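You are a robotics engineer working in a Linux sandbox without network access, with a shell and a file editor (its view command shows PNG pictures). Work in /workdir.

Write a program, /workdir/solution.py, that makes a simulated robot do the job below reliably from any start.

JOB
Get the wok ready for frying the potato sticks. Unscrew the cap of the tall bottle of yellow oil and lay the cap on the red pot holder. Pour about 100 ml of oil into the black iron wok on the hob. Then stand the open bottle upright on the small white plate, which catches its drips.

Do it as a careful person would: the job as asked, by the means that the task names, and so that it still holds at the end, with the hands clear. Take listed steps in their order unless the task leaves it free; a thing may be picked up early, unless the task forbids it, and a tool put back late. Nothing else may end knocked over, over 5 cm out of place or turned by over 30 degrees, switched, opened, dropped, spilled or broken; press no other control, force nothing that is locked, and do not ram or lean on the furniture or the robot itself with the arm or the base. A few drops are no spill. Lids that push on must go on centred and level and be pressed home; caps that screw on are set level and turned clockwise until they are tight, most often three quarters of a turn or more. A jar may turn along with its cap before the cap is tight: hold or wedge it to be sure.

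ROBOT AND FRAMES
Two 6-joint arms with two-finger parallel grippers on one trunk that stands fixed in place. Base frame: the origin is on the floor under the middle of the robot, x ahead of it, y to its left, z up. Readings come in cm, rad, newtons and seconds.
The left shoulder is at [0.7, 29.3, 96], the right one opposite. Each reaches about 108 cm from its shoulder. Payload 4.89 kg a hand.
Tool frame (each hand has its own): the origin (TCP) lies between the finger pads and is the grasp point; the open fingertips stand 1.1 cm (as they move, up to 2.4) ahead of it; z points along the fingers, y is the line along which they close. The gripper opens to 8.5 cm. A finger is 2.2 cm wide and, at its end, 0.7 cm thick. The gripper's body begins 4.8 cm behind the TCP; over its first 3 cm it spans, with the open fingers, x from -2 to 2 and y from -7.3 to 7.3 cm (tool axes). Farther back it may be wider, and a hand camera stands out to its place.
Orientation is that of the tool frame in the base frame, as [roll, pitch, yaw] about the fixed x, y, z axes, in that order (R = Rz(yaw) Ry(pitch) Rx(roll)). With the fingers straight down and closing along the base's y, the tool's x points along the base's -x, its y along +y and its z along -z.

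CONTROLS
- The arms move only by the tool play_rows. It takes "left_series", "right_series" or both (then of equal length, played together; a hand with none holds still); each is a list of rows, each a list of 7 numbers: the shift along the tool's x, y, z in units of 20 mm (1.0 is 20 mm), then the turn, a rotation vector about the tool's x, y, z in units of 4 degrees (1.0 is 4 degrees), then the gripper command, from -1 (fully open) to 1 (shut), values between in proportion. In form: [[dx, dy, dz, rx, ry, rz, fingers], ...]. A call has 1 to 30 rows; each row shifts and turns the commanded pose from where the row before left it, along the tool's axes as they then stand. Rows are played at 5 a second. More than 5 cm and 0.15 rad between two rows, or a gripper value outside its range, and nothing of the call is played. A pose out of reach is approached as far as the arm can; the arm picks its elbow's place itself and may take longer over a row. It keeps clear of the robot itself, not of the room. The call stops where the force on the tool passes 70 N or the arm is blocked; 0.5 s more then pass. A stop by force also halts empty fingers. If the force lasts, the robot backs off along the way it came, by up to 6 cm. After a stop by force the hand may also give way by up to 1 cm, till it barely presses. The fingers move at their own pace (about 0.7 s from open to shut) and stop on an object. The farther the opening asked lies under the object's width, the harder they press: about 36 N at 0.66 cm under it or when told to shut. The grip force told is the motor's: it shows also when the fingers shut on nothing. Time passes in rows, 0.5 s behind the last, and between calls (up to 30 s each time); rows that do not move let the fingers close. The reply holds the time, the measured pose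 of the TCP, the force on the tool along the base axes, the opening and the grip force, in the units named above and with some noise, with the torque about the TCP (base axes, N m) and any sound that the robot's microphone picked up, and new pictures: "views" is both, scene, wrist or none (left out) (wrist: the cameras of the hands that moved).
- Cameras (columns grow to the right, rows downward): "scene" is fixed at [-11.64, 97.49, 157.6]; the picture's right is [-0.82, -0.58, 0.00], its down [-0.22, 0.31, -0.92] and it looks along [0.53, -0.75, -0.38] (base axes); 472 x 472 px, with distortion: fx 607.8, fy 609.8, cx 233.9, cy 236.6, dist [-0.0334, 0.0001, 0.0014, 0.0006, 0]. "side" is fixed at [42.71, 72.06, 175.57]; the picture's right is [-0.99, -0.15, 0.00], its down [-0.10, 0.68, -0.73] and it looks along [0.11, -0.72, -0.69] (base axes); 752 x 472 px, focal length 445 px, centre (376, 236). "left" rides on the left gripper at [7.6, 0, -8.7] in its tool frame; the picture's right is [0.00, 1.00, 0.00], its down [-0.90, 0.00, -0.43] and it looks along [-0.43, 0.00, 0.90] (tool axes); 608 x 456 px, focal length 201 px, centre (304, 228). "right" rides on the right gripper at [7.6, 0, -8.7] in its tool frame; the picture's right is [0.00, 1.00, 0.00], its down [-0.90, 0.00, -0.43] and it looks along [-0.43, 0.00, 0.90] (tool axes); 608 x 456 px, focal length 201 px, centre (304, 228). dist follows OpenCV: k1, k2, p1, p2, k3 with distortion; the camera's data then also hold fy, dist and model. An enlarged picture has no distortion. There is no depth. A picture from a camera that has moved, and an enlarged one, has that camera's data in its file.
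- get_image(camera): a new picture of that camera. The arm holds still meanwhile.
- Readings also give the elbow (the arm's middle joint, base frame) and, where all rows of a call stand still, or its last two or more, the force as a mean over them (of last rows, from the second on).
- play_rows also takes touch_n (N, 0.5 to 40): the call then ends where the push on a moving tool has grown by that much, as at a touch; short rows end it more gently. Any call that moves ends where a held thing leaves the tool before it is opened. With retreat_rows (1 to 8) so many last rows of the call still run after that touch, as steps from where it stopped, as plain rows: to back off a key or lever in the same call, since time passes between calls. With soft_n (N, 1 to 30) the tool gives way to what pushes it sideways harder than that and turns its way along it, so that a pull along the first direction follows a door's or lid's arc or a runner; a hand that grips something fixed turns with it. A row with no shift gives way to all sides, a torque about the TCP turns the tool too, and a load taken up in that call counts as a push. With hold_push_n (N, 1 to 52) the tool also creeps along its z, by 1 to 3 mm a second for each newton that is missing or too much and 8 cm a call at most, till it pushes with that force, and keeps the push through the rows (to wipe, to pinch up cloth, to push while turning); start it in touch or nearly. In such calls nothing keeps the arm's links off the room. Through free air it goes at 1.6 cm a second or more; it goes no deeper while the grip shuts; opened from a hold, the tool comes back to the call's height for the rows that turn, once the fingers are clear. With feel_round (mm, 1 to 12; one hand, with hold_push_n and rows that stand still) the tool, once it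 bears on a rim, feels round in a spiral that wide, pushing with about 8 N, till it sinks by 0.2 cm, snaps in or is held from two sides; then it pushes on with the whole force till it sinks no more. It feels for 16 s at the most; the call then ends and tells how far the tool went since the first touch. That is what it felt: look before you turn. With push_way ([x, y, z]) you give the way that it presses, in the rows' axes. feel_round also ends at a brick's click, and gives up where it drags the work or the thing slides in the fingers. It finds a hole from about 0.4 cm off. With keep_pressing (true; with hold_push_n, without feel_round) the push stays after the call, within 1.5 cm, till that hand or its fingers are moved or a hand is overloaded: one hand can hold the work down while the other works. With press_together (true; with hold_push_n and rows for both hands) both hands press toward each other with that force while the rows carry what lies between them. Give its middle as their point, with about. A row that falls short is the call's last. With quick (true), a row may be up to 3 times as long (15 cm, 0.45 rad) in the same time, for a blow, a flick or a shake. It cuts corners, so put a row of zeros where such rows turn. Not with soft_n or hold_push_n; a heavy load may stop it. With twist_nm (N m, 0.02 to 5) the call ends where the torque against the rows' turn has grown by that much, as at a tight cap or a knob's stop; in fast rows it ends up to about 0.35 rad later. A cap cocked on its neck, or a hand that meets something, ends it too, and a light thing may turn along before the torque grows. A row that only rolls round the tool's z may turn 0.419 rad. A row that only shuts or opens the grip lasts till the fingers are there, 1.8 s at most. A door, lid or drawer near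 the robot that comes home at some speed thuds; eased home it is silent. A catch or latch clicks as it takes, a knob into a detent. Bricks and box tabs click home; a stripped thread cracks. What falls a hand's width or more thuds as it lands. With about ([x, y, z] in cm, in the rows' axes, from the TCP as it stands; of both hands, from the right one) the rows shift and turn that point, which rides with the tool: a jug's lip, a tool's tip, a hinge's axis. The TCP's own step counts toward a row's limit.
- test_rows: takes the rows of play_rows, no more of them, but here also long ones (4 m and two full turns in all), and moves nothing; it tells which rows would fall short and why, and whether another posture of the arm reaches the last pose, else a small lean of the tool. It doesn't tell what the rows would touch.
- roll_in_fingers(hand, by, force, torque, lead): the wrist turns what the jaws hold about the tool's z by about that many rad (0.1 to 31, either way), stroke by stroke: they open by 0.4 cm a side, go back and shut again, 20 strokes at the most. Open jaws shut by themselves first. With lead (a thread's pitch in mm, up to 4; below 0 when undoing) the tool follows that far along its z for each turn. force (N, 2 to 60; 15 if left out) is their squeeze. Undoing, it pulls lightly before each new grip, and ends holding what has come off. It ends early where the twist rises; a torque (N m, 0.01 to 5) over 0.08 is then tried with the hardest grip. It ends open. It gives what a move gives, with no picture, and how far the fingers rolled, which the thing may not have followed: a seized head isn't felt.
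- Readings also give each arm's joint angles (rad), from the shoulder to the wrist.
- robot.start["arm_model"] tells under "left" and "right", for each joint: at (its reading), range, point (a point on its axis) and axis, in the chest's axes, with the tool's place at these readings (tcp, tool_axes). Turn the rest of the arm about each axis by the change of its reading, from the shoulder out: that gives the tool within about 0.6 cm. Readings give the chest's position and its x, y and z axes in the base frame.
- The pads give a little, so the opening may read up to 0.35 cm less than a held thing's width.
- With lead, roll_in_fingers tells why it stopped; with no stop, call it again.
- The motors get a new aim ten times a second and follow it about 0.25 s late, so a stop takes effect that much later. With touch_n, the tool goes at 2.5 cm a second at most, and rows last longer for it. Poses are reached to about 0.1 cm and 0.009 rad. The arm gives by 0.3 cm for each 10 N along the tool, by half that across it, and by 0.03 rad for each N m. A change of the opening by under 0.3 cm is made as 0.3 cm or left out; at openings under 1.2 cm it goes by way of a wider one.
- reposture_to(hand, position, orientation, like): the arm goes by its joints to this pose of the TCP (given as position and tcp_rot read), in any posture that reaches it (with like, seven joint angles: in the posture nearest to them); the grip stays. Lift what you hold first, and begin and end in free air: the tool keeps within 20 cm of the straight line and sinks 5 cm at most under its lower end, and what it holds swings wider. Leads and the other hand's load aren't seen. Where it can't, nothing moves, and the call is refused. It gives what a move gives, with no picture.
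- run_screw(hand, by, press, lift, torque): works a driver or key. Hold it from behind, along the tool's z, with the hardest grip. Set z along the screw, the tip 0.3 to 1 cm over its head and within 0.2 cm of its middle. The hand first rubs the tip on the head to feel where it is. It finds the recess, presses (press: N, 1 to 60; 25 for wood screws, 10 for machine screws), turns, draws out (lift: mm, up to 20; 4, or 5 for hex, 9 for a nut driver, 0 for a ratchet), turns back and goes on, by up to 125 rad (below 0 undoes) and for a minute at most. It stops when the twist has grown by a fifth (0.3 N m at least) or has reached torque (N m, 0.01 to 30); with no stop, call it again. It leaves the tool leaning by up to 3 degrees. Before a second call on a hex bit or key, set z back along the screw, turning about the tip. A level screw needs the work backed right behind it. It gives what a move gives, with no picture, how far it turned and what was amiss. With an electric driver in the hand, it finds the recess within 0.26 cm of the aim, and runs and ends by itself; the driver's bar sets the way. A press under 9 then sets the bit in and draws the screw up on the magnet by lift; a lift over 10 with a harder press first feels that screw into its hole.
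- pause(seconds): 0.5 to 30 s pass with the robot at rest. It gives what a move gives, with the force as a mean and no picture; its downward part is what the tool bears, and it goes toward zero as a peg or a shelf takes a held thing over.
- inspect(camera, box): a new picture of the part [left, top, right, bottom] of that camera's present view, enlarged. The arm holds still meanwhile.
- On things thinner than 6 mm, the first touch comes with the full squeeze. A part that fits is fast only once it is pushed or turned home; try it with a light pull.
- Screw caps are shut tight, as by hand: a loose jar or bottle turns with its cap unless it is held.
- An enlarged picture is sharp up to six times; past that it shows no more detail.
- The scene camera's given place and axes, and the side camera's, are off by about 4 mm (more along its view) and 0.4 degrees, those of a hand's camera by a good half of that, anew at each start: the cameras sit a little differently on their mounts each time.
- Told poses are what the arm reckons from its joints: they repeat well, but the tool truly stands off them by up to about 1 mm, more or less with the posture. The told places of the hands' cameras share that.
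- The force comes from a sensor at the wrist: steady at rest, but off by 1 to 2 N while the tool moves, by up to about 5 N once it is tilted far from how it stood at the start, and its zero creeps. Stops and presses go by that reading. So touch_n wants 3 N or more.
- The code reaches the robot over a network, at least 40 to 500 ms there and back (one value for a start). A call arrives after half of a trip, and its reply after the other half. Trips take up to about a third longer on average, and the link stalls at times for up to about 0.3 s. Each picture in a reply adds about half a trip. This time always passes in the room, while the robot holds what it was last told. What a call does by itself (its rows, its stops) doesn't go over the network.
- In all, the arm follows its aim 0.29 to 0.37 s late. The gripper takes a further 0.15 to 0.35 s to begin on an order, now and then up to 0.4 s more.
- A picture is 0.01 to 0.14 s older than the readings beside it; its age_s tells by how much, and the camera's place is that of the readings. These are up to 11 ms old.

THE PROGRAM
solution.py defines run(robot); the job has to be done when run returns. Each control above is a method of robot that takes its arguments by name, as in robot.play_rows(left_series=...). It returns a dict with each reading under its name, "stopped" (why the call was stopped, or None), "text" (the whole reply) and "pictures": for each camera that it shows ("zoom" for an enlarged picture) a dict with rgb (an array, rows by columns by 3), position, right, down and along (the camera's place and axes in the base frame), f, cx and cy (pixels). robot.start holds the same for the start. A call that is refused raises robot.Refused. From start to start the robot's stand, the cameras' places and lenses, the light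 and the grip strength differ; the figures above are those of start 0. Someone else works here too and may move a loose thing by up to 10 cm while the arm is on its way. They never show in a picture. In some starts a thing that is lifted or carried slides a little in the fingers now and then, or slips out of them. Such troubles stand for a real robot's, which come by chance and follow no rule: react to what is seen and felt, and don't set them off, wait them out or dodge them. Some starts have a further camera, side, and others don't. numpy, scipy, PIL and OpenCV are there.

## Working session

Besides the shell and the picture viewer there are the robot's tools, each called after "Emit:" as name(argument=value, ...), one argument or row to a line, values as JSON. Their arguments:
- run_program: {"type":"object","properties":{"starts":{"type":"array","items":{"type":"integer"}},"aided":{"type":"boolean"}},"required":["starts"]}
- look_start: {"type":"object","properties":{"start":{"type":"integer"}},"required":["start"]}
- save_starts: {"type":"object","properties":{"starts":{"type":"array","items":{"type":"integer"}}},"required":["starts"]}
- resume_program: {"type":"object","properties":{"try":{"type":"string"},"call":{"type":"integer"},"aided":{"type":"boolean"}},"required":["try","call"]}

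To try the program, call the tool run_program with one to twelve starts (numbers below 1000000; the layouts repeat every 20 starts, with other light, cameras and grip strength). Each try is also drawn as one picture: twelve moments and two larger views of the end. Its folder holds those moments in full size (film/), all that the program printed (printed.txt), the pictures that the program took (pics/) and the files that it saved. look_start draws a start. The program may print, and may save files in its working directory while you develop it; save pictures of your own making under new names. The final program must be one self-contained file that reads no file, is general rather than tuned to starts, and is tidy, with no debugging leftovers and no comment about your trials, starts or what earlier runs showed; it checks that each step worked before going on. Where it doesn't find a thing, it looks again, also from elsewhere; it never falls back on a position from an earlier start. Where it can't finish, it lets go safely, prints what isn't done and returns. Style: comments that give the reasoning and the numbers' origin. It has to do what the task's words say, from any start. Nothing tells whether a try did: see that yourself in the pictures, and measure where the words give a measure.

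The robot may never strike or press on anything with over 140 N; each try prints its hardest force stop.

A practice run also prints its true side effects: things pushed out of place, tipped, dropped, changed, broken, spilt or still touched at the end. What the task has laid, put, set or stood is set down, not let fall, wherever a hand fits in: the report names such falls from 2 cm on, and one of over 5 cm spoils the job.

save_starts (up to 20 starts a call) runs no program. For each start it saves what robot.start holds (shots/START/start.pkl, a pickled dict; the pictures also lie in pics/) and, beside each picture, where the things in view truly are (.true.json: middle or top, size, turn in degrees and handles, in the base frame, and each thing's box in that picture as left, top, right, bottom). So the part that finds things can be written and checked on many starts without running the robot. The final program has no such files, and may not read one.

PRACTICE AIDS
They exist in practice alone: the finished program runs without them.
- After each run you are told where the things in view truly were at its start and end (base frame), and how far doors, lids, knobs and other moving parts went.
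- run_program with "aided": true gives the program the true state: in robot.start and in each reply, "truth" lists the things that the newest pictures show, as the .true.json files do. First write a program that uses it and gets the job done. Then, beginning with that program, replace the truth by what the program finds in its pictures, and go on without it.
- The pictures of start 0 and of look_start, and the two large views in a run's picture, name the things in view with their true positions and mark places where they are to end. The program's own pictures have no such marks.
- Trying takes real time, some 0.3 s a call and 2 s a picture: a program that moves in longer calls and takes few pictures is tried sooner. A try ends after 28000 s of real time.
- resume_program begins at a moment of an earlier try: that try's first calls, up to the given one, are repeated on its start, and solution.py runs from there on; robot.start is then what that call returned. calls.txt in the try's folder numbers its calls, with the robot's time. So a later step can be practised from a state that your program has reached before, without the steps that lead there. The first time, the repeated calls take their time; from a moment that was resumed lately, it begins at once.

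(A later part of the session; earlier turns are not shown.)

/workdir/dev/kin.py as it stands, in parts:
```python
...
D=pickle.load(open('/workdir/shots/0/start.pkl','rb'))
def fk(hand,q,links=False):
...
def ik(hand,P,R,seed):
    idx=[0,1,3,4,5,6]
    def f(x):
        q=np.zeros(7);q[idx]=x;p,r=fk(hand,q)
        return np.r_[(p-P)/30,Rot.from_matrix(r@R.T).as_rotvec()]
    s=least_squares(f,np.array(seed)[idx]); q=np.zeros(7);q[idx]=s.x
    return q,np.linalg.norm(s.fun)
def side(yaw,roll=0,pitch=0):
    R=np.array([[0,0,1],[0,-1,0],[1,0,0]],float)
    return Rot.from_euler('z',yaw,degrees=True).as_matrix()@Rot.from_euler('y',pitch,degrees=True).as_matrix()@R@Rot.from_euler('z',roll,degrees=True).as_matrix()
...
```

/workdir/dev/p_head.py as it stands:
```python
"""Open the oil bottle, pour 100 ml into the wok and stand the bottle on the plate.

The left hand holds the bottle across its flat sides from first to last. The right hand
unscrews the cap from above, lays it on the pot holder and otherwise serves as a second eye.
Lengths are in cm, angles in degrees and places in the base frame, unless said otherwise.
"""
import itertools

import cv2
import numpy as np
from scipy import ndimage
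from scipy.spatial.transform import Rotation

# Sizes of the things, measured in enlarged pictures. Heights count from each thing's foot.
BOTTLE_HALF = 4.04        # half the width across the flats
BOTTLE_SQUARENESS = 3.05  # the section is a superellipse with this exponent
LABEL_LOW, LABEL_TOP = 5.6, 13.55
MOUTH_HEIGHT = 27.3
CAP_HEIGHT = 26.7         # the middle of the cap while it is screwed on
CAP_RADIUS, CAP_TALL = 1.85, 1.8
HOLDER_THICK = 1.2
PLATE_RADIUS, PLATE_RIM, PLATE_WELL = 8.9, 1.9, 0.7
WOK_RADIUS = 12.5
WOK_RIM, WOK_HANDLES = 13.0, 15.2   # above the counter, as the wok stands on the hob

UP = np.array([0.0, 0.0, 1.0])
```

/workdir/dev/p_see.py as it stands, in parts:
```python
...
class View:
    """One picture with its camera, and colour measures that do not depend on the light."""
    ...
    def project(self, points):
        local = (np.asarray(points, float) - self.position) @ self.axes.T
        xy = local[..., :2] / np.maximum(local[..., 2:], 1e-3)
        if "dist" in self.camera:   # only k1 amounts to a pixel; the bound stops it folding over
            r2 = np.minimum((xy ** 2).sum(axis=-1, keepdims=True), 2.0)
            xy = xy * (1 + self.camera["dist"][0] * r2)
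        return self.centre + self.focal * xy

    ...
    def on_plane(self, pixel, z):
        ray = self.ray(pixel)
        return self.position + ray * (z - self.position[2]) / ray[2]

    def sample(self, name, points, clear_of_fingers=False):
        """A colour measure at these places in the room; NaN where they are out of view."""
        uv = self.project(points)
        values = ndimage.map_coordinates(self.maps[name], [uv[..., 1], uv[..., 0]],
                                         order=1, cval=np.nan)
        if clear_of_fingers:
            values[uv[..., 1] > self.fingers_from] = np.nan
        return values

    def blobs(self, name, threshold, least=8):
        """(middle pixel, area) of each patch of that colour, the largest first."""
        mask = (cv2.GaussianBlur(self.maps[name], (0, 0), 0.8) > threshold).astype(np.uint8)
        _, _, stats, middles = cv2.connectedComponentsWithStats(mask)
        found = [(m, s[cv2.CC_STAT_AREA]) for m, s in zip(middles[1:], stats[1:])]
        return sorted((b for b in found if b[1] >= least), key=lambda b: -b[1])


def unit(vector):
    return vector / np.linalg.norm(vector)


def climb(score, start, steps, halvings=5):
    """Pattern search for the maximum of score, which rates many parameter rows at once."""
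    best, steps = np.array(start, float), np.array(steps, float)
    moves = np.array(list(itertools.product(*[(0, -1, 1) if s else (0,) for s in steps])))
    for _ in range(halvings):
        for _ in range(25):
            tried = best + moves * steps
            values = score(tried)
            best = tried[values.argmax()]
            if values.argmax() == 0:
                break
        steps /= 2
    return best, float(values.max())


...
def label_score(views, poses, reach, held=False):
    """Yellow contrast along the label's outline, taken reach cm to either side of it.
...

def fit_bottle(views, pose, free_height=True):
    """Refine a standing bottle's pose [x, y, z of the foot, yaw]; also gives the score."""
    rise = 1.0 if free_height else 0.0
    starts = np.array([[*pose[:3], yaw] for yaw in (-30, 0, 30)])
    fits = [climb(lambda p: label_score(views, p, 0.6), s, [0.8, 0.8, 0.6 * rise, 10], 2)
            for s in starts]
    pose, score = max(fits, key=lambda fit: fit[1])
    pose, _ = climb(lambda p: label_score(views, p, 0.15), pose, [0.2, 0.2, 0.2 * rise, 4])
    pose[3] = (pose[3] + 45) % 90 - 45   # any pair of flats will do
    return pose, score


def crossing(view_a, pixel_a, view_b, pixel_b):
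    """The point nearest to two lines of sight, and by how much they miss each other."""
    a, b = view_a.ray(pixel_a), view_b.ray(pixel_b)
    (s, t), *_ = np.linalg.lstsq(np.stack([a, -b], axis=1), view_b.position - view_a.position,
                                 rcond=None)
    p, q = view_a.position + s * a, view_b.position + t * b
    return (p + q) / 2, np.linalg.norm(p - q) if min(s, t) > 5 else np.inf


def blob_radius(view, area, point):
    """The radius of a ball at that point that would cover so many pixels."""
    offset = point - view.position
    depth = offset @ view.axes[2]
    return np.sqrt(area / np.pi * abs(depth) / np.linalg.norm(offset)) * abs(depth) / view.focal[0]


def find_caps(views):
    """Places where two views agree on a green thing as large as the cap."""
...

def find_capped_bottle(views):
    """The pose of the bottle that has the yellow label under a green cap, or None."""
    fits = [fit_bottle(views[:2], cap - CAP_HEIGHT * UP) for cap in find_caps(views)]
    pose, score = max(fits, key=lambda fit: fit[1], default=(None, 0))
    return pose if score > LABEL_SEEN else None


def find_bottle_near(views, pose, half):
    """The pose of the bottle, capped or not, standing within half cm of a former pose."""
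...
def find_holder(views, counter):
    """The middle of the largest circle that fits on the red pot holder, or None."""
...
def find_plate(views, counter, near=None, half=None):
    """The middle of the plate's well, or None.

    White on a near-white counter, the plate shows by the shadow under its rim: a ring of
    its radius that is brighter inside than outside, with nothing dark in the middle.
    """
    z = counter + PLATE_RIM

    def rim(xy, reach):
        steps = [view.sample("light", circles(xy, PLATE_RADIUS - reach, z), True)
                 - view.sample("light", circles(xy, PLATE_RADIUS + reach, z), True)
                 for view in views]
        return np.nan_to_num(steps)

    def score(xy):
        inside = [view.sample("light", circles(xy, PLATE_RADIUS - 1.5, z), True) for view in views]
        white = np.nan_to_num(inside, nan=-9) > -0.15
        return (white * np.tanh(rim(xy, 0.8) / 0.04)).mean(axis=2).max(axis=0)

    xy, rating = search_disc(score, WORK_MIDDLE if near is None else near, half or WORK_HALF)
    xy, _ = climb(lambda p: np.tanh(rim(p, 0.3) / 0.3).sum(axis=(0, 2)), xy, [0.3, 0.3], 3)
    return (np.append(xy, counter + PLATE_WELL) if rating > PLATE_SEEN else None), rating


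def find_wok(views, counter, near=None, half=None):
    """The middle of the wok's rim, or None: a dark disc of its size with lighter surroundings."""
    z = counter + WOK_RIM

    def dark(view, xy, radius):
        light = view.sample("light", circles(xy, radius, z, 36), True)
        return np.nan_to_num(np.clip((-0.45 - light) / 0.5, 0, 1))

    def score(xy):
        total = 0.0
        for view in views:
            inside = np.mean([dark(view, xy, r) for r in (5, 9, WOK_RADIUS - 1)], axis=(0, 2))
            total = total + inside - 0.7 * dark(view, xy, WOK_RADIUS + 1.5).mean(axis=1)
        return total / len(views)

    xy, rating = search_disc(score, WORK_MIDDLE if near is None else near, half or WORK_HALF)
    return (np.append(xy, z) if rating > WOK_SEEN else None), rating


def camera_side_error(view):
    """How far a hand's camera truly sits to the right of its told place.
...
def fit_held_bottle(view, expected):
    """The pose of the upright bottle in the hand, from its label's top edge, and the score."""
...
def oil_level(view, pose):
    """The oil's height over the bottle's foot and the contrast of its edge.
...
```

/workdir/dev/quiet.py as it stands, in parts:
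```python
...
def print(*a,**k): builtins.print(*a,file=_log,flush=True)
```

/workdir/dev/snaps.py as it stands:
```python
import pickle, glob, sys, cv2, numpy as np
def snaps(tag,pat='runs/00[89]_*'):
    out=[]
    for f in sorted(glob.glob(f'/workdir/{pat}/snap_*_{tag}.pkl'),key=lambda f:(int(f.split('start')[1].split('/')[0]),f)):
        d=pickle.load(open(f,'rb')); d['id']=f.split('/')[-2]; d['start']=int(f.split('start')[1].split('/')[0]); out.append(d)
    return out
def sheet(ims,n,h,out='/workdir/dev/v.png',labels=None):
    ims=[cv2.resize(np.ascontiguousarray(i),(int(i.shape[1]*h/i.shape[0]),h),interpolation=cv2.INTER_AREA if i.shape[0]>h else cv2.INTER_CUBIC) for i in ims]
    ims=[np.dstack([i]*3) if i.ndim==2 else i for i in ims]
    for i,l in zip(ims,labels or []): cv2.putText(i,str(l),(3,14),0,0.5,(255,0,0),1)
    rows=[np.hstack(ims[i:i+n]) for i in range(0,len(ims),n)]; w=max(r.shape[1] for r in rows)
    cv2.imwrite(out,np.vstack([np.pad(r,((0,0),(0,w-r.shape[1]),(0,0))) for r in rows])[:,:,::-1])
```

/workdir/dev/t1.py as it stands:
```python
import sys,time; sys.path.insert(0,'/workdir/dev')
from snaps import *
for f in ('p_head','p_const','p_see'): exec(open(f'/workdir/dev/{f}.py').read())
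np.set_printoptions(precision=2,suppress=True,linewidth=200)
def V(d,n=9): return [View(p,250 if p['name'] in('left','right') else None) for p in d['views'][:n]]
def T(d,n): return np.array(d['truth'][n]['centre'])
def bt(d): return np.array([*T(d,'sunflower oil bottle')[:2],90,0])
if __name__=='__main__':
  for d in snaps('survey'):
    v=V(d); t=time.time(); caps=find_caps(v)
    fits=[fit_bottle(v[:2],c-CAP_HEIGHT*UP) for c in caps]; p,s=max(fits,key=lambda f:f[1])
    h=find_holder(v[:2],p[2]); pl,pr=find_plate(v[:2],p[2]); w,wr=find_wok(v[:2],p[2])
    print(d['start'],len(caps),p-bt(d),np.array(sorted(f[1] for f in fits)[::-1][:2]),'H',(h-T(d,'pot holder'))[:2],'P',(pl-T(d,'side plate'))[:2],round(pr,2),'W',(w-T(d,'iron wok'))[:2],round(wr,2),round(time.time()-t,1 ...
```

```bash
cd /workdir; cat > dev/t6.py <<'E'
from t1 import *
for d in snaps('pouring'):
    R=Rotation.from_euler('xyz',d['r']['left_tcp_rot']).as_matrix()
    print(d['start'],round(np.degrees(np.arccos(R[2,0])),2),d['r']['left_position'],d['r']['left_joint angles'])
E
cd dev; python3 t6.py; cat kin.py; sed -n 1,12p ../runs/009_start5/calls.txt | cut -c1-200
```

```text
1 88.91 [84.0, -10.08, 113.99] [0.59, 0.953, 0.0, 0.527, -0.096, -2.161, -1.55]
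2 87.48 [84.02, -4.95, 114.03] [0.527, 0.81, 0.0, 0.796, 0.04, -2.093, -1.529]
3 90.46 [78.97, -5.03, 114.0] [0.567, 0.698, 0.0, 0.986, 0.113, -2.131, -1.578]
4 90.52 [84.01, -10.0, 114.04] [0.588, 0.951, 0.0, 0.529, -0.094, -2.157, -1.576]
5 90.52 [84.01, -5.01, 114.01] [0.529, 0.817, 0.0, 0.784, 0.031, -2.101, -1.581]
6 89.2 [78.97, -5.04, 113.99] [0.569, 0.703, 0.0, 0.983, 0.115, -2.14, -1.557]
7 90.8 [84.0, -10.04, 113.94] [0.588, 0.946, 0.0, 0.545, -0.08, -2.154, -1.585]
8 90.17 [83.99, -4.93, 113.99] [0.527, 0.813, 0.0, 0.791, 0.037, -2.096, -1.576]
9 88.91 [84.03, -10.05, 113.96] [0.59, 0.953, 0.0, 0.531, -0.086, -2.164, -1.552]
10 90.57 [84.0, -4.96, 114.02] [0.531, 0.817, 0.0, 0.782, 0.031, -2.103, -1.583]
11 88.97 [84.03, -9.99, 114.02] [0.588, 0.951, 0.0, 0.532, -0.087, -2.162, -1.553]
12 89.31 [84.05, -4.96, 114.02] [0.529, 0.819, 0.0, 0.778, 0.023, -2.1, -1.557]
import numpy as np, pickle
from scipy.spatial.transform import Rotation as Rot
from scipy.optimize import least_squares
D=pickle.load(open('/workdir/shots/0/start.pkl','rb'))
def fk(hand,q,links=False):
    m=D['arm_model'][hand]; R=np.eye(3); t=np.zeros(3); pts=[]
    for a,p,q0,qi in zip(m['axis'],m['point'],m['at'],q):
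        a=np.array(a);p=np.array(p); pts.append(R@p+t+[0,0,96])
        if not a.any(): continue
        Ri=Rot.from_rotvec(a/np.linalg.norm(a)*(qi-q0)).as_matrix()
        t=t+R@(p-Ri@p); R=R@Ri
    P=R@np.array(m['tcp'])+t+[0,0,96]; T=R@np.array(m['tool_axes']).T
    return (P,T,np.array(pts)) if links else (P,T)
def ik(hand,P,R,seed):
    idx=[0,1,3,4,5,6]
    def f(x):
        q=np.zeros(7);q[idx]=x;p,r=fk(hand,q)
        return np.r_[(p-P)/30,Rot.from_matrix(r@R.T).as_rotvec()]
    s=least_squares(f,np.array(seed)[idx]); q=np.zeros(7);q[idx]=s.x
    return q,np.linalg.norm(s.fun)
def side(yaw,roll=0,pitch=0):
    R=np.array([[0,0,1],[0,-1,0],[1,0,0]],float)
    return Rot.from_euler('z',yaw,degrees=True).as_matrix()@Rot.from_euler('y',pitch,degrees=True).as_matrix()@R@Rot.from_euler('z',roll,degrees=True).as_matrix()
if __name__=='__main__':
    np.set_printoptions(precision=2,suppress=True,linewidth=200)
    print(fk('left',[0.393, -0.115, 0.0, 1.098, 0.983, 1.571, 0.393]))
    for name,seed in (('flip',[0.4,0,0,1.8,0,-1.57,0]),('noflip',[0.4,0,0,1.8,3,1.57,3])):
      for P,yaw,roll in (([45,7,125],0,0),([45,7,101],0,0),([35,7,101],0,0),([60,7,101],0,0),([65,2,101],0,0),([60,7,101],-30,0),([60,7,101],30,0),([60,7,101],-90,0),([84,-12,114],0,85),([88,-14,114],-20,85),([56,27,102],0,0),([56,27,102],-20,0)):
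        q,e=ik('left',np.array(P,float),side(yaw,roll),seed)
        print(name,P,yaw,roll,q,round(e,4),*fk('left',q,True)[2][3:])
1 2.1 s play_rows
2 7.2 s reposture_to
3 7.5 s get_image
4 8.1 s get_image
5 8.6 s get_image
6 9.1 s get_image
7 12.3 s play_rows
8 12.7 s get_image
9 13.2 s get_image
10 15.4 s play_rows
11 15.7 s get_image
12 19.9 s play_rows
```

```bash
cd /workdir/dev; python3 - <<'E'
from kin import *
np.set_printoptions(precision=2,suppress=True,linewidth=200)
print(D['arm_model']['left']['range'])
for P,yaw in (([42,7,101.5],0),([32,7,101.5],0),([38,-3,101.5],0),([44,-2,101.5],30),([47,-6,101.5],45),([44,16,101.5],-30),([47,20,101.5],-45),([75,7,101.5],0),([75,2,101.5],45),([81,-10,119],0),([86,-14,119],0),([86,-14,114],-15)):
    q,e=ik('left',np.array(P,float),side(yaw),[0.6,0,0,1.75,0,-2.1,0]); print(P,yaw,q,round(e,4),*fk('left',q,True)[2][3:])
E
python3 - <<'E'
import sys; sys.path.insert(0,'/workdir/dev')
from snaps import *
ims=[]
for tag in ('overcap','oncap','capoff','overholder','lowholder','laid'):
    ims.append(snaps(tag)[4]['views'][0]['rgb'])
sheet(ims,3,340)
E
```

```text
[[-2.96706, 2.96706], [-1.65806, 1.95477], [0.0, 0.0], [0.03491, 2.86234], [-1.15192, 4.76475], [-2.96706, 2.96706], [-3.05433, 3.05433]]
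[42, 7, 101.5] 0 [ 0.87  0.13  0.    2.18  0.75 -2.45  0.  ] 0.0 [  9.07  37.22 138.12] [ 27.53  15.14 111.5 ] [ 17.79   7.   111.5 ] [ 27.79   7.   101.5 ]
[32, 7, 101.5] 0 [ 1.13  0.09  0.    2.24  0.75 -2.7   0.  ] 0.0 [  6.99  38.27 138.33] [ 19.25  12.44 111.5 ] [  7.79   7.   111.5 ] [ 17.79   7.   101.5 ]
[38, -3, 101.5] 0 [ 1.1   0.32  0.    1.94  0.69 -2.67  0.  ] 0.0 [ 11.4   29.79 136.35] [ 25.11   2.74 111.5 ] [ 13.79  -3.   111.5 ] [ 23.79  -3.   101.5 ]
[44, -2, 101.5] 30 [ 1.05  0.58  0.    1.53  0.55 -3.14 -0.01] 0.0 [ 17.05  21.52 131.56] [ 33.94  -7.62 111.5 ] [ 22.96 -13.98 111.5 ] [ 31.69  -9.1  101.5 ]
[47, -6, 101.5] 45 [ 1.02  0.82  0.    1.09  0.35 -3.38  0.  ] 0.0 [ 21.59  14.97 124.86] [ 40.73 -16.53 111.5 ] [ 29.88 -23.12 111.5 ] [ 36.95 -16.05 101.5 ]
[44, 16, 101.5] -30 [ 0.03 -0.3   0.    2.57  0.69 -1.08  0.  ] 0.0 [ -6.76  41.66 136.54] [ 23.4   40.79 111.5 ] [ 23.03  28.11 111.5 ] [ 31.69  23.11 101.5 ]
[47, 20, 101.5] -45 [-0.38 -0.21  0.    2.51  0.73 -0.41  0.  ] 0.0 [ -2.05  38.02 137.54] [ 25.17  48.9  111.5 ] [ 29.88  37.12 111.5 ] [ 36.95  30.05 101.5 ]
[75, 7, 101.5] 0 [ 0.43  0.55  0.    1.59  0.56 -2.    0.  ] 0.0 [ 25.78  32.27 132.34] [ 56.03  18.56 111.5 ] [ 50.79   7.   111.5 ] [ 60.79   7.   101.5 ]
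[75, 2, 101.5] 45 [ 0.66  1.06  0.    0.64  0.13 -3.02 -0.  ] 0.0 [ 34.92  18.71 116.68] [ 65.65  -5.09 111.5 ] [ 57.88 -15.12 111.5 ] [ 64.95  -8.05 101.5 ]
[81, -10, 119] 0 [ 0.61  0.88  0.    0.54 -0.15 -2.18  0.  ] 0.0 [ 32.34  22.66 123.18] [ 64.08   0.39 129.  ] [ 56.79 -10.   129.  ] [ 66.79 -10.   119.  ]
[86, -14, 119] 0 [ 0.61  1.18  0.    0.   -0.35 -2.15 -0.02] 0.073 [ 37.83  19.07 112.36] [ 67.57  -1.54 127.45] [ 60.34 -11.97 127.45] [ 70.69 -12.5  117.83]
[86, -14, 114] -15 [ 0.54  0.97  0.    0.49 -0.11 -1.85  0.  ] 0.0 [ 35.76  23.25 119.86] [ 69.16   3.14 124.  ] [ 62.61  -7.73 124.  ] [ 72.27 -10.32 114.  ]
```

View /workdir/dev/v.png

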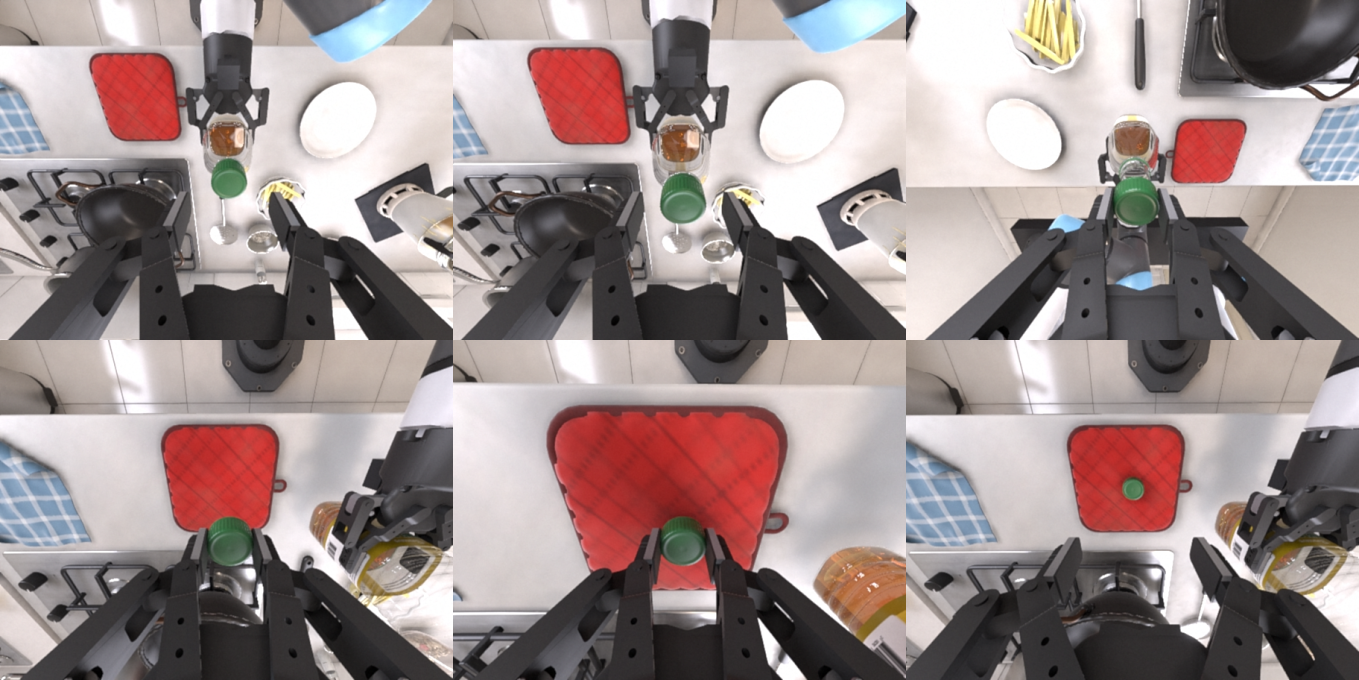

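```bash
cd /workdir/dev; cat > t6.py <<'E'
from t1 import *
R=[]
for s,p,n,g,l in zip(snaps('survey'),snaps('pre'),snaps('near'),snaps('gripped'),snaps('level')):
    t=bt(n); sv,pv,nv,lv=V(s),V(p),V(n),V(l)
    f=lambda v,reach=0.15,held=False: climb(lambda q: label_score(v,q,reach,held),t+[.2,.2,.2,0],[.2,.2,.2,0])[0][:3]-t[:3]
    cap=min(find_caps(sv[:2]),key=lambda c:np.linalg.norm(c[:2]-t[:2]))
    r=np.r_[f(sv[:2]),f(pv[:2]),f(nv),f(lv,0.08,True),cap[2]-116.7]; R.append(r); print(s['start'],r)
print(np.mean(R,0)); print(np.std(R,0))
E
python3 t6.py; python3 -c "import scipy,cv2,numpy,sys;print(scipy.__version__,cv2.__version__,numpy.__version__,sys.version)"
```

```text
1 [ 0.    0.35 -0.21 -0.28  0.15 -0.04  0.06  0.02 -0.1   0.26  0.02 -0.16 -0.39]
2 [ 0.61  0.06 -0.31  0.75  0.19 -0.16  0.14  0.16 -0.1   0.14  0.26 -0.14 -0.45]
3 [ 0.15  0.01  0.07  0.21  0.16  0.01 -0.05  0.18  0.1   0.11  0.14  0.01 -0.1 ]
4 [-0.01 -0.24  0.29  0.38 -0.11 -0.14 -0.06 -0.09 -0.08  0.05 -0.05 -0.15 -0.08]
5 [-0.15 -0.34  0.88  0.22  0.58  0.18 -0.31 -0.41  0.3  -0.1  -0.33  0.28  0.46]
6 [ 0.49  0.27 -0.29  0.15  0.12  0.23 -0.21  0.1   0.35 -0.06  0.01  0.26 -0.12]
7 [ 0.29 -0.48 -0.04  0.77 -0.19 -0.29 -0.11 -0.17 -0.1   0.03 -0.2  -0.15 -0.31]
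8 [-0.51 -0.25  0.24 -0.29 -0.26  0.29  0.04 -0.3  -0.55  0.36  0.21  0.05 -0.2 ]
9 [ 0.05 -0.11 -0.1   0.26 -0.02 -0.27 -0.05 -0.11 -0.24 -0.06 -0.06 -0.24 -0.39]
10 [-0.11 -0.03  0.18  0.07  0.06 -0.19 -0.09  0.   -0.19  0.11  0.04 -0.26 -0.17]
11 [ 0.04 -0.2  -0.01  0.4  -0.07 -0.36 -0.05 -0.12 -0.24 -0.13 -0.06 -0.17 -0.18]
12 [-0.2  -0.3   0.41 -0.4  -0.19  0.06 -0.53 -0.24  0.05 -0.33 -0.2   0.01  0.02]
[ 0.05 -0.1   0.09  0.19  0.03 -0.06 -0.1  -0.08 -0.07  0.03 -0.02 -0.06 -0.16]
[0.29 0.24 0.32 0.36 0.22 0.2  0.17 0.18 0.23 0.18 0.17 0.17 0.23]
1.16.1 4.12.0 2.3.5 3.13.15 (main, Aug  5 2026, 12:25:43) [GCC 15.3.0]
```

```bash
cd /workdir/dev; cat > p_const.py <<'E'
WORK_MIDDLE, WORK_HALF = np.array([70.0, 0.0]), 55.0   # the square that the arms can reach

# What counts as seen: each bound lies at half or less of what the thing itself scores.
GREEN, RED = 0.08, 0.2
LABEL_SEEN, HELD_SEEN, OIL_SEEN = 0.02, 0.05, 0.025
PLATE_SEEN, WOK_SEEN = 0.3, 0.2

# Places to look from, as (ahead, to either side, height, yaw). All are above the bottle's top.
LOOKOUTS = [(42, 20, 128, 0), (50, 30, 132, 0), (42, 20, 128, 35), (42, 20, 128, -35)]
ASIDE = np.array([45.0, -48.0, 125.0])   # the right hand keeps clear of the pouring arm here
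# With the wrist turned over like this, the left camera rides on top of the level hand.
WRIST_OVER = [0.6, -0.2, 0.0, 1.75, -0.7, -2.1, 0.0]
# From the arm model: where the right hand can stand upright over the cap with its elbow bent.
RIGHT_REACH_FROM, RIGHT_REACH = np.array([6.0, -42.0]), 70.5

OPEN, SHUT = -1.0, 1.0
# The bottle is held on its label, near its centre of mass when it lies level. From there
# the hand's camera looks over the label's edge down onto the oil.
GRIP_HEIGHT = 11.5
GAUGE_BOX = [174, 150, 434, 375]   # the part of that camera's view that shows label and oil
BOTTLE_GRIPS = (7.0, 8.1)          # the opening on the flats, less what pads and bottle give
CAP_GRIPS = (3.3, 3.9)
SLIDE_LIMIT = 1.2                  # beyond this the fingers cover the label's edge
# At the cap's width the fingertips reach 2.2 ahead of the TCP. With the TCP this far over
# the cap's middle they end 0.5 above its skirt, clear of the ring that stays on the neck.
CAP_GRIP_ABOVE = 1.8

DOSE, DOSE_SLACK = 100.0, 8.0   # ml
ML_PER_CM = 54.0
NEWTON_PER_ML = 0.009           # oil weighs 0.92 g a ml
POUR_SECONDS = 12
TILT_AT_10_CM, TILT_PER_CM, TILT_PER_ML = 86.3, -1.55, 0.029
E
python3 - <<'E'
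import re
s=open('p_see.py').read()
old=s[s.index('def fit_bottle('):s.index('def crossing(')]
new='''def fit_bottle(views, pose, free_yaw=False):
    """Refine a standing bottle's pose [x, y, z of the foot, yaw]; also gives the score."""
    starts = [[*pose[:3], yaw] for yaw in ((-30, 0, 30) if free_yaw else pose[3:])]
    fits = [climb(lambda p: label_score(views, p, 0.6), start, [0.8, 0.8, 0.6, 10 * free_yaw], 2)
            for start in starts]
    pose, score = max(fits, key=lambda fit: fit[1])
    pose, _ = climb(lambda p: label_score(views, p, 0.15), pose, [0.2, 0.2, 0.2, 4 * free_yaw])
    pose[3] = (pose[3] + 45) % 90 - 45   # any pair of flats will do
    return pose, score


'''
s=s.replace(old,new)
s=s.replace("fit_bottle(views[:2], cap - CAP_HEIGHT * UP) for","fit_bottle(views[:2], [*(cap - CAP_HEIGHT * UP), 0.0]) for")
s=s.replace("    return (np.append(xy, counter + PLATE_WELL) if rating > PLATE_SEEN else None), rating","    return np.append(xy, counter + PLATE_WELL) if rating > PLATE_SEEN else None")
s=s.replace("    return (np.append(xy, z) if rating > WOK_SEEN else None), rating","    return np.append(xy, z) if rating > WOK_SEEN else None")
s=s.replace('''def find_capped_bottle(''','''def find_cap(view, z, near, within):
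    """The place of a green thing of the cap's size whose middle is at height z, or None."""
    for pixel, area in view.blobs("green", GREEN):
        point = view.on_plane(pixel, z)
        if apart(point, near) < within and 1.4 < blob_radius(view, area, point) < 2.7:
            return point
    return None


def find_capped_bottle(''')
s=s.replace('''def climb(''','''def apart(a, b):
    """The distance between two places as seen from above."""
    return float(np.hypot(a[0] - b[0], a[1] - b[1]))


def climb(''')
s=s.replace('''    def sample(self''','''    def box_round(self, point, half):
        """The part of the picture that shows half cm to every side of a point."""
        pixels = half * self.focal[0] / ((point - self.position) @ self.axes[2])
        corners = np.clip(self.project(point) + [[-pixels], [pixels]], 0, self.size)
        return [int(c) for c in corners.ravel()]

    def sample(self''')
open('p_see.py','w').write(s)
E
cat > p_arm.py <<'E'


# ------------------------------------------------------------------------------ moving

class Mishap(Exception):
    """A step did not go as it should; it may be worth another try."""


def turned(axis, degrees):
    return Rotation.from_euler(axis, degrees, degrees=True).as_matrix()


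def downward(yaw=0.0, lean=0.0):
    """Fingers down, or leaning ahead by lean. At yaw 0 the camera is on the robot's side."""
    return turned("z", yaw) @ turned("y", -lean) @ np.diag([-1.0, 1.0, -1.0])


def sideways(yaw=0.0, roll=0.0, dip=0.0):
    """Fingers level, or dipping by dip, with the camera on top; roll tips them to the right."""
    level = np.array([[0.0, 0.0, 1.0], [0.0, -1.0, 0.0], [1.0, 0.0, 0.0]])
    return turned("z", yaw) @ turned("y", dip) @ level @ turned("z", roll)


class Hand:
    """One arm with its gripper and camera. Both hands share the newest readings."""

    def __init__(self, robot, name, readings):
        self.robot, self.name, self.readings = robot, name, readings
        self.fingers = OPEN
        self.side_error = None

    def reading(self, what):
        return np.array(self.readings[f"{self.name}_{what}"], float)

    @property
    def position(self):
        return self.reading("position")

    @property
    def rotation(self):
        return Rotation.from_euler("xyz", self.reading("tcp_rot")).as_matrix()

    def holds(self, grips):
        """Whether the fingers press on something of that width."""
        return grips[0] < self.reading("grip_width") < grips[1] \
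            and self.reading("gripper_force") > 10

    def call(self, control, **arguments):
        try:
            reply = getattr(self.robot, control)(**arguments)
        except self.robot.Refused as refusal:
            raise Mishap(f"{control} was refused: {refusal}") from refusal
        self.readings.update(reply)
        return reply

    def move(self, position=None, rotation=None, step=3.0, turn=7.0, touch=None):
        """Go to a pose in a straight line, by at most step cm and turn degrees a row.

        With touch (N) the move ends where the hand meets something, and returns True then.
        """
        start, facing = self.position, self.rotation
        position = start if position is None else np.asarray(position, float)
        rotation = facing if rotation is None else rotation
        shift, spin = position - start, Rotation.from_matrix(facing.T @ rotation).as_rotvec()
        count = 1 + int(max(np.linalg.norm(shift) / step, np.degrees(np.linalg.norm(spin)) / turn))
        rows = []
        for i in range(count):   # a row counts in 2 cm and 4 degrees, along the axes it starts with
            axes = facing @ Rotation.from_rotvec(spin * i / count).as_matrix()
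            row = np.append(axes.T @ shift / 2, np.degrees(spin) / 4) / count
            rows.append(row.tolist() + [self.fingers])
        for first in range(0, count, 30):
            stopped = self.call("play_rows", **{f"{self.name}_series": rows[first:first + 30]},
                                **({"touch_n": touch} if touch else {}))["stopped"]
            if stopped and touch and "as much as was asked" in stopped:
                return True
            if stopped:
                raise Mishap(stopped)
        if np.linalg.norm(self.position - position) > 1.5:
            raise Mishap(f"the {self.name} arm does not reach {position.round()}")
        return False

    def feel_down(self, z):
        """Sink gently, down to z at the most; tells whether something was met."""
        return self.move([*self.position[:2], z], step=0.3, touch=3)

    def rise_to(self, z, step=3.0):
        if self.position[2] < z - 0.5:
            self.move([*self.position[:2], z], step=step)

    def set_fingers(self, command):
        self.fingers = command
        self.call("play_rows", **{f"{self.name}_series": [[0.0] * 6 + [command]] * 3})

    def weigh(self, seconds):
        """The mean downward force on the hand over that time, with the robot at rest."""
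        self.call("pause", seconds=seconds)
        return -self.reading("mean force")[2]

    def look(self, box=None):
        """The camera's view, or an enlarged part. The first look is taken with open fingers."""
        if box:
            view = View(self.call("inspect", camera=self.name, box=box)["pictures"]["zoom"])
        else:   # the fingers reach up to row 250 of the whole picture
            view = View(self.call("get_image", camera=self.name)["pictures"][self.name], 250)
        if self.side_error is None:
            self.side_error = camera_side_error(view)
        view.position += self.side_error * self.rotation[:, 1]
        return view

    def look_at(self, target, place):
        """Go to place and look toward target, which then shows clear of the fingers."""
        yaw = np.degrees(np.arctan2(target[1] - place[1], target[0] - place[0]))
        self.move(place, downward(yaw, 40))
        return self.look()
E
cat > p_job.py <<'E'


# ------------------------------------------------------------------------------ the job

class Job:
    """The steps of the job. Each can be begun again from wherever a mishap has left it."""

    def __init__(self, robot):
        readings = dict(robot.start)
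        self.left, self.right = Hand(robot, "left", readings), Hand(robot, "right", readings)
        self.fixed_cameras = [c for c in ("scene", "side") if c in robot.start["pictures"]]
        self.counter = None   # its height
        self.bottle = None    # its pose [x, y, z of the foot, yaw] as last seen
        self.holder = self.wok = self.plate = None
        self.stand = None     # a free place on the counter, for setting the bottle down
        self.in_hand = None   # the bottle's foot in the left tool's frame, while it is held
        self.cap_on_neck = True
        self.first_level = None
        self.felt_ml = 0.0    # what the wrist has felt run out, a lower bound of what was poured

    # Finding the things

    def fixed_views(self):
        return [View(self.right.call("get_image", camera=camera)["pictures"][camera])
                for camera in self.fixed_cameras]

    def lookouts(self):
        """Both hands' views of the counter, from one pair of places after another."""
        for ahead, aside, height, yaw in LOOKOUTS:
            self.right.rise_to(height - 5)
            self.right.move([ahead, -aside - 2, height], downward(yaw, 40))
            place, facing = [ahead - 2, aside - 2, height - 2], sideways(yaw, dip=45)
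            if self.left.reading("joint angles")[5] > 0:
                self.left.call("reposture_to", hand="left", position=place, like=WRIST_OVER,
                               orientation=Rotation.from_matrix(facing).as_euler("xyz").tolist())
            else:
                self.left.move(place, facing)
            yield [self.left.look(), self.right.look()]

    def spot_bottle(self, views):
        """Look for the bottle from a lookout; tells whether it was found."""
        pose = find_capped_bottle(views) if self.cap_on_neck else None
        if pose is None and self.bottle is not None:
            pose = find_bottle_near(views, np.array([*self.bottle[:2], self.counter, 0.0]), 25)
        if pose is None and self.cap_on_neck:
            pose = find_capped_bottle(views + self.fixed_views())
        if pose is None:
            return False
        # Only an enlarged picture from above shows how the rounded square is turned.
        label = self.left.look(views[0].box_round(pose[:3] + LABEL_TOP * UP, 11))
        self.bottle, _ = fit_bottle([label, views[1]], pose, free_yaw=True)
        return True

    def survey(self):
        for views in self.lookouts():
            if self.counter is None:
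                if not self.spot_bottle(views):
                    continue
                self.counter = self.bottle[2]
            if self.holder is None:
                self.holder = find_holder(views, self.counter)
            if self.wok is None:
                self.wok = find_wok(views, self.counter)
            if self.plate is None:
                self.plate = find_plate(views, self.counter)
            if all(thing is not None for thing in (self.holder, self.wok, self.plate)):
                return
        raise Mishap("the bottle, the pot holder, the wok and the plate were not all found")

    def find_again(self, find, former, places):
        """Where the wok or plate is now, seen by the right hand from the first place that serves."""
        for place in places:
            # Nobody moves a thing by more than 10 cm.
            found = find([self.right.look_at(former, place)], self.counter, former, 13)
            if found is not None:
                return found
        found = find(self.fixed_views(), self.counter, former, 13)
        if found is None:
            raise Mishap("a thing is no longer to be seen where it was")
        return found

    # Holding the bottle

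    def approach_bottle(self):
        """Put the open fingers round the bottle; False if it is no longer where it was seen."""
        facing = sideways(self.bottle[3])
        # From 18 cm the fingers are clear even of a bottle that has come 10 cm nearer.
        for distance in (18.0, 12.5, 7.5):
            self.left.move(self.bottle[:3] + GRIP_HEIGHT * UP - distance * facing[:, 2], facing)
            seen = find_bottle_near([self.left.look()], self.bottle, 12)
            if seen is None or apart(seen, self.bottle) > 2.0:
                return False
            self.bottle = seen
        # The jaws clear the flats by only 0.3 cm a side: line up first, then go straight in.
        grip = self.bottle[:3] + GRIP_HEIGHT * UP
        self.left.move(grip - 7.0 * facing[:, 2], facing)
        return not self.left.move(grip, facing, step=0.5, touch=4)

    def back_off(self):
        """Open the left hand and draw it straight back from the standing bottle."""
        self.left.set_fingers(OPEN)
        self.in_hand = None
        way = self.left.rotation[:, 2]
        ahead = (self.bottle[:3] - self.left.position) @ way
        if abs(way[2]) < 0.2 and ahead < 16:
            self.left.move(self.left.position - min(16 - ahead, 16) * way, step=1.2)

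    def take_bottle(self):
        """Have the bottle in the left hand, taking it anew if it isn't there."""
        if self.in_hand is not None and self.left.holds(BOTTLE_GRIPS):
            return
        for attempt in range(4):
            if attempt or self.stand is not None:
                self.back_off()
                if not any(self.spot_bottle(views) for views in self.lookouts()):
                    raise Mishap("the bottle is not to be seen standing")
            if self.approach_bottle() and self.grip_bottle():
                break
        else:
            raise Mishap("the bottle could not be gripped")
        if self.stand is None:
            self.counter = self.bottle[2]   # seen from so close, it is right to 0.2 cm
            self.stand = self.bottle[:3].copy()
            toward = unit(np.append(RIGHT_REACH_FROM - self.stand[:2], 0))
            while apart(self.stand, RIGHT_REACH_FROM) > RIGHT_REACH:
                self.stand += 0.5 * toward

    def grip_bottle(self):
        self.left.set_fingers(SHUT)
        self.in_hand = np.array([-GRIP_HEIGHT, 0.0, 0.0])
        return self.left.holds(BOTTLE_GRIPS) and self.see_hold() is not None

    def see_hold(self):
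        """See where the upright bottle sits in the hand. Gives the view, or None if it is unclear."""
        if not self.left.holds(BOTTLE_GRIPS):
            raise Mishap("the bottle has left the hand")
        view, position, rotation = self.left.look(GAUGE_BOX), self.left.position, self.left.rotation
        yaw = np.degrees(np.arctan2(rotation[1, 2], rotation[0, 2]))
        pose, rating = fit_held_bottle(view, np.append(position - GRIP_HEIGHT * UP, yaw))
        if rating < HELD_SEEN:
            return None
        self.bottle, self.in_hand = pose, rotation.T @ (pose[:3] - position)
        return view

    def foot(self):
        return self.left.position + self.left.rotation @ self.in_hand

    def put_foot(self, place, step=2.0):
        """Bring the upright bottle's foot to that place."""
        self.left.move(place - sideways() @ self.in_hand, sideways(), step=step)

    def carry(self, place, clearance):
        """Lift the bottle's foot to clearance over the counter and carry it level to over place."""
        z = max(self.counter + clearance, self.foot()[2])
        self.left.rise_to(z - self.in_hand[0], step=1.2)
        self.put_foot([place[0], place[1], z])

    def set_down(self, place):
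        """Lower the bottle till it stands on that place, still held."""
        # The last 3 cm are felt, as the bottle may hang lower than it was last seen.
        self.put_foot(place + 3 * UP)
        for _ in range(2):   # the force reading is rough in motion, so a touch may be false
            touched = self.left.feel_down(place[2] - 1.5 - self.in_hand[0])
            if self.see_hold() is None or abs(self.bottle[2] - place[2]) < 0.7:
                break
        else:
            raise Mishap("the bottle met something before it stood")
        if not touched:
            raise Mishap("the bottle met nothing to stand on")

    def has_slid(self):
        return self.see_hold() is None \
            or np.linalg.norm(self.in_hand + [GRIP_HEIGHT, 0, 0]) > SLIDE_LIMIT

    def stand_firm(self):
        """Have the bottle stand on its free place, held at the proper height."""
        self.take_bottle()
        if np.linalg.norm(self.foot() - self.stand) > 1.0:
            self.carry(self.stand, 3.0)
            self.set_down(self.stand)
        if self.has_slid():
            self.left.set_fingers(OPEN)
            self.left.move([*self.bottle[:2], self.counter + GRIP_HEIGHT], step=0.5)
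            if not self.grip_bottle():
                self.in_hand = None
                raise Mishap("the bottle could not be gripped anew")

    # The cap

    def grip_cap(self, rough):
        """Centre the right hand over the cap whose middle is near rough, and shut it."""
        hover = rough + 7 * UP
        self.right.rise_to(hover[2])
        self.right.move([*hover[:2], max(hover[2], self.right.position[2])], downward())
        # Seen from opposite sides, whatever is amiss with the camera's mount cancels out.
        seen = []
        for yaw in (90, 0, -90):
            self.right.move(hover, downward(yaw), turn=8)
            if yaw:
                seen.append(find_cap(self.right.look(), rough[2], rough, 4))
        if any(place is None for place in seen):
            raise Mishap("the cap is not where it was expected")
        cap = np.mean(seen, axis=0)
        self.right.fingers = -0.5   # 6.4 cm
        self.right.move(cap + 4 * UP, downward(), turn=8)
        if self.right.move(cap + CAP_GRIP_ABOVE * UP, downward(), step=0.5, touch=4):
            raise Mishap("the fingers came down on the cap")
        self.right.set_fingers(0.3)   # 3 cm: the full squeeze, and room to tell when it is empty
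        if not self.right.holds(CAP_GRIPS):
            raise Mishap("the fingers did not close on the cap")

    def unscrew(self):
        self.stand_firm()
        self.grip_cap(self.bottle[:3] + CAP_HEIGHT * UP)
        for _ in range(3):   # the thread rises 3 mm a turn and holds for about one turn
            stopped = self.right.call("roll_in_fingers", hand="right", by=-12, force=30,
                                      torque=2.0, lead=-3)["stopped"]
            if stopped:
                break
        if not self.right.holds(CAP_GRIPS):
            self.right.set_fingers(0.3)
        # A cap that is free weighs next to nothing, so any pull means that it still holds.
        if self.right.move(self.right.position + 3 * UP, step=0.4, touch=8):
            raise Mishap("the cap is still on its thread")
        self.cap_on_neck = False

    def clear_right_hand(self):
        """Raise the right hand over the bottle's top and unwind its wrist."""
        if not self.right.holds(CAP_GRIPS) or self.cap_on_neck:
            self.right.set_fingers(OPEN)
        self.right.rise_to(self.counter + MOUTH_HEIGHT + 5.5)
        wound = np.degrees(self.right.reading("joint angles")[6])
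        if abs(wound) > 90:
            self.right.move(rotation=self.right.rotation @ turned("z", -wound / 2), turn=8)

    def look_down_on_holder(self):
        """Follow the pot holder with the right hand, 17 cm over it; gives the last view."""
        self.right.move([*self.holder[:2], self.right.position[2]], downward(), turn=8)
        for _ in range(3):
            self.right.move(self.holder + 17 * UP, downward())
            view = self.right.look()
            seen = find_holder([view], self.counter)
            if seen is None:
                seen = find_holder(self.fixed_views(), self.counter)
            if seen is None:
                break
            moved, self.holder = apart(seen, self.holder), seen
            if moved < 2.0:
                return view
        raise Mishap("the pot holder is not to be seen")

    def lay_cap(self):
        self.look_down_on_holder()
        if not self.right.holds(CAP_GRIPS):
            raise Mishap("the cap has slipped out of the fingers")
        resting = self.holder[2] + CAP_TALL / 2 + CAP_GRIP_ABOVE
        self.right.move([*self.holder[:2], resting + 2], downward())
        if not self.right.feel_down(resting - 1.5) or self.right.position[2] > resting + 1.2:
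            raise Mishap("the cap did not come to rest on the pot holder")
        self.right.set_fingers(-0.3)
        self.right.fingers = OPEN

    def fetch_loose_cap(self):
        """Pick up a cap that has slipped, from the counter or from the bottle's mouth."""
        z = self.counter + CAP_TALL / 2
        for place in (self.holder, (self.holder + self.stand) / 2, self.stand):
            self.right.move([*place[:2], self.right.position[2]], downward())
            cap = find_cap(self.right.look(), z, place, 30)
            if cap is not None:
                if apart(cap, self.stand) < 16:   # the gripper needs this much room
                    self.carry(self.plate, 6.0)
                return self.grip_cap(cap)
        self.cap_on_neck = True
        raise Mishap("the cap is not on the counter")

    def open_bottle(self):
        if self.stand is not None:
            self.clear_right_hand()
        if self.cap_on_neck:
            self.unscrew()
        elif not self.right.holds(CAP_GRIPS):
            self.fetch_loose_cap()
        self.clear_right_hand()
        self.lay_cap()
        view = self.look_down_on_holder()
        if find_cap(view, self.holder[2] + CAP_TALL / 2, self.holder, 6.5) is None:
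            raise Mishap("the cap does not lie on the pot holder")

    # Pouring

    def pouring_place(self):
        """The TCP's place that puts the level bottle's lip over the wok.

        The lip is 3.5 cm short of the middle, which spares the arm's reach, and 10 cm over
        the rim, which keeps bottle and gripper above the wok's handles.
        """
        lip = self.wok + [-2.5, 2.5, 10.0]
        return lip - sideways(roll=90) @ (self.in_hand + [MOUTH_HEIGHT, 1.2, 0.0])

    def gauge_at_wok(self):
        """Hold the bottle upright beside the wok, and read its level."""
        for _ in range(3):
            self.carry(self.pouring_place() + [-2, 2, 0], WOK_HANDLES + 2.5)
            if not self.has_slid():
                level, contrast = oil_level(self.see_hold(), self.bottle)
                if contrast > OIL_SEEN:
                    return level
            self.stand_firm()
        raise Mishap("the oil's level cannot be read")

    def tip(self, tilt, wanted):
        """Tip the bottle over the wok for the set time, or till its weight says enough."""
        upright = self.left.position
        try:
            # Nothing runs 6 degrees short of the tilt; from there the last step is exact.
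            self.left.move(self.pouring_place(), sideways(roll=tilt - 6), turn=4.5)
            self.left.move(self.pouring_place(), sideways(roll=tilt), turn=3.5)
            # The force reading jumps by some 30 ml with each move but is steady at rest,
            # so it misses the first of the flow: it can end a pour, but not measure it.
            before, felt = self.left.weigh(0.5), 0.0
            end = self.left.readings["time"] + POUR_SECONDS
            while felt < wanted + DOSE_SLACK and self.left.readings["time"] < end - 1.5:
                felt = (before - self.left.weigh(0.5)) / NEWTON_PER_ML
            if felt < wanted + DOSE_SLACK:
                self.left.weigh(max(0.5, end - self.left.readings["time"]))
            self.felt_ml += felt
        finally:
            self.left.move(upright, sideways(), turn=5.5)

    def pour(self):
        self.take_bottle()
        self.clear_right_hand()
        self.right.look_at(self.wok, ASIDE)
        level = self.gauge_at_wok()
        if self.first_level is None:
            self.first_level = level
        offset = 0.0
        for _ in range(4):
            wanted = DOSE - (self.first_level - level) * ML_PER_CM
            if wanted < DOSE_SLACK:
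                return
            self.wok = self.find_again(find_wok, self.wok, [ASIDE, ASIDE + [10, -10, 8]])
            self.tip(TILT_AT_10_CM + TILT_PER_CM * (level - 10) + TILT_PER_ML * (wanted + offset), wanted)
            before, level = level, self.gauge_at_wok()
            offset += wanted - (before - level) * ML_PER_CM
        raise Mishap("too little oil runs out")

    # The plate

    def stand_on_plate(self):
        self.take_bottle()
        self.carry(self.plate, WOK_HANDLES + 2.5)
        beside = np.array([self.plate[0] - 14, self.plate[1] - 34, self.counter + 36])
        places = [beside, beside + [16, -4, 6]]
        for height in (None, 5.0, 5.0, 5.0):
            if height:
                self.see_hold()
                self.put_foot(self.plate + height * UP)
            self.plate = self.find_again(find_plate, self.plate, places)
            if height and apart(self.plate, self.foot()) < 1.5:
                break
        else:
            raise Mishap("the plate does not stay in place")
        self.set_down(self.plate)
        self.back_off()
        self.left.move(self.left.position + [0, 0, 16], sideways(dip=25))
        views = [self.left.look(), self.right.look()]
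        bottle = find_bottle_near(views, self.bottle, 12)
        plate = find_plate(views, self.counter, self.plate, 13)
        if bottle is None or plate is None or apart(bottle, plate) > 3.0:
            raise Mishap("the bottle is not seen to stand on the plate")

    def let_go(self):
        """Set down whatever is in the hands, and clear them."""
        def cap():
            self.clear_right_hand()
            if self.right.holds(CAP_GRIPS):
                self.lay_cap()
                self.clear_right_hand()

        def bottle():
            if self.in_hand is not None and self.left.holds(BOTTLE_GRIPS):
                self.stand_firm()
            self.back_off()

        for release in (cap, bottle) if self.counter is not None else ():
            try:
                release()
            except Mishap as mishap:
                print(f"Could not let go of the {release.__name__}: {mishap}.")


def run(robot):
    job = Job(robot)
    steps = [("finding the things", job.survey),
             ("laying the cap on the pot holder", job.open_bottle),
             ("pouring 100 ml into the wok", job.pour),
             ("standing the bottle on the plate", job.stand_on_plate)]
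    for index, (name, step) in enumerate(steps):
        for _ in range(4):
            try:
                step()
                break
            except Mishap as mishap:
                print(f"While {name}: {mishap}.")
        else:
            job.let_go()
            print("Not done: " + "; ".join(left for left, _ in steps[index:]) + ".")
            return
    print("Done.")
E
cat > wrap.py <<'E'


# ---- dev wrapper
import builtins, warnings, pickle, time as _time
warnings.filterwarnings('ignore')
np.set_printoptions(precision=2,suppress=True,linewidth=220)
_log=open('log.txt','w')
def log(*a): builtins.print(*a,file=_log,flush=True)
def print(*a): builtins.print(*a); log('PRINT',*a)
TRUTH={}; _n=[0]
_call=Hand.call
def call(self,control,**k):
    r=_call(self,control,**k); _n[0]+=1
    for t in r.get('truth',[]):
        o=TRUTH.get(t['name'])
        if o and t['name'] not in('lid','sunflower oil bottle') and apart(o['centre'],t['centre'])>0.5: log('!!MOVED',t['name'],o['centre'],o['yaw'],t['centre'],t['yaw'])
        TRUTH[t['name']]=t
    if control not in('get_image','inspect','pause'):
        ex={a:b for a,b in r.items() if not a.startswith(('left_','right_','chest','truth','pictures','text','time','left joints','right joints','stopped in')) and b is not None}
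        log(' ',_n[0],control,self.name,r.get('time'),self.position,'F',self.reading('wrist_force'),'w',self.reading('grip_width'),self.reading('gripper_force'),str(ex)[:150] if ex else '')
    elif control=='pause': log(' ',_n[0],'pause',r['time'],r[self.name+'_mean force'][2])
    return r
Hand.call=call
def _spy(name,truth=None,dz=0):
    f=globals()[name]
    def g(*a,**k):
        t=_time.process_time(); r=f(*a,**k); e=''
        p=r[0] if isinstance(r,tuple) else r
        if truth and truth in TRUTH and p is not None: e=np.array(p[:3])-TRUTH[truth]['centre']+[0,0,dz]
        log(name.upper(),_n[0],r,'err',e,'cpu %.1f'%(_time.process_time()-t)); return r
    globals()[name]=g
BO='sunflower oil bottle'
for _a in (('fit_bottle',BO,13.65),('fit_held_bottle',BO,13.65),('find_cap','lid'),('find_holder','pot holder'),('find_plate','side plate'),('find_wok','iron wok'),('oil_level',),('camera_side_error',)): _spy(*_a)
_tip=Job.tip
def tip(self,tilt,wanted):
    _tip(self,tilt,wanted); log('TIP',round(tilt,2),'wanted',round(wanted,1),'felt',round(self.felt_ml,1))
Job.tip=tip
E
cat > build.sh <<'E'
#!/bin/bash
# usage: build.sh [extra files]
cd /workdir/dev; cat p_head.py p_const.py p_see.py p_arm.py p_job.py "$@" > ../solution.py; python3 -m py_compile ../solution.py && wc -l ../solution.py
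E
chmod +x build.sh; ./build.sh wrap.py
```

```text
965 ../solution.py
```

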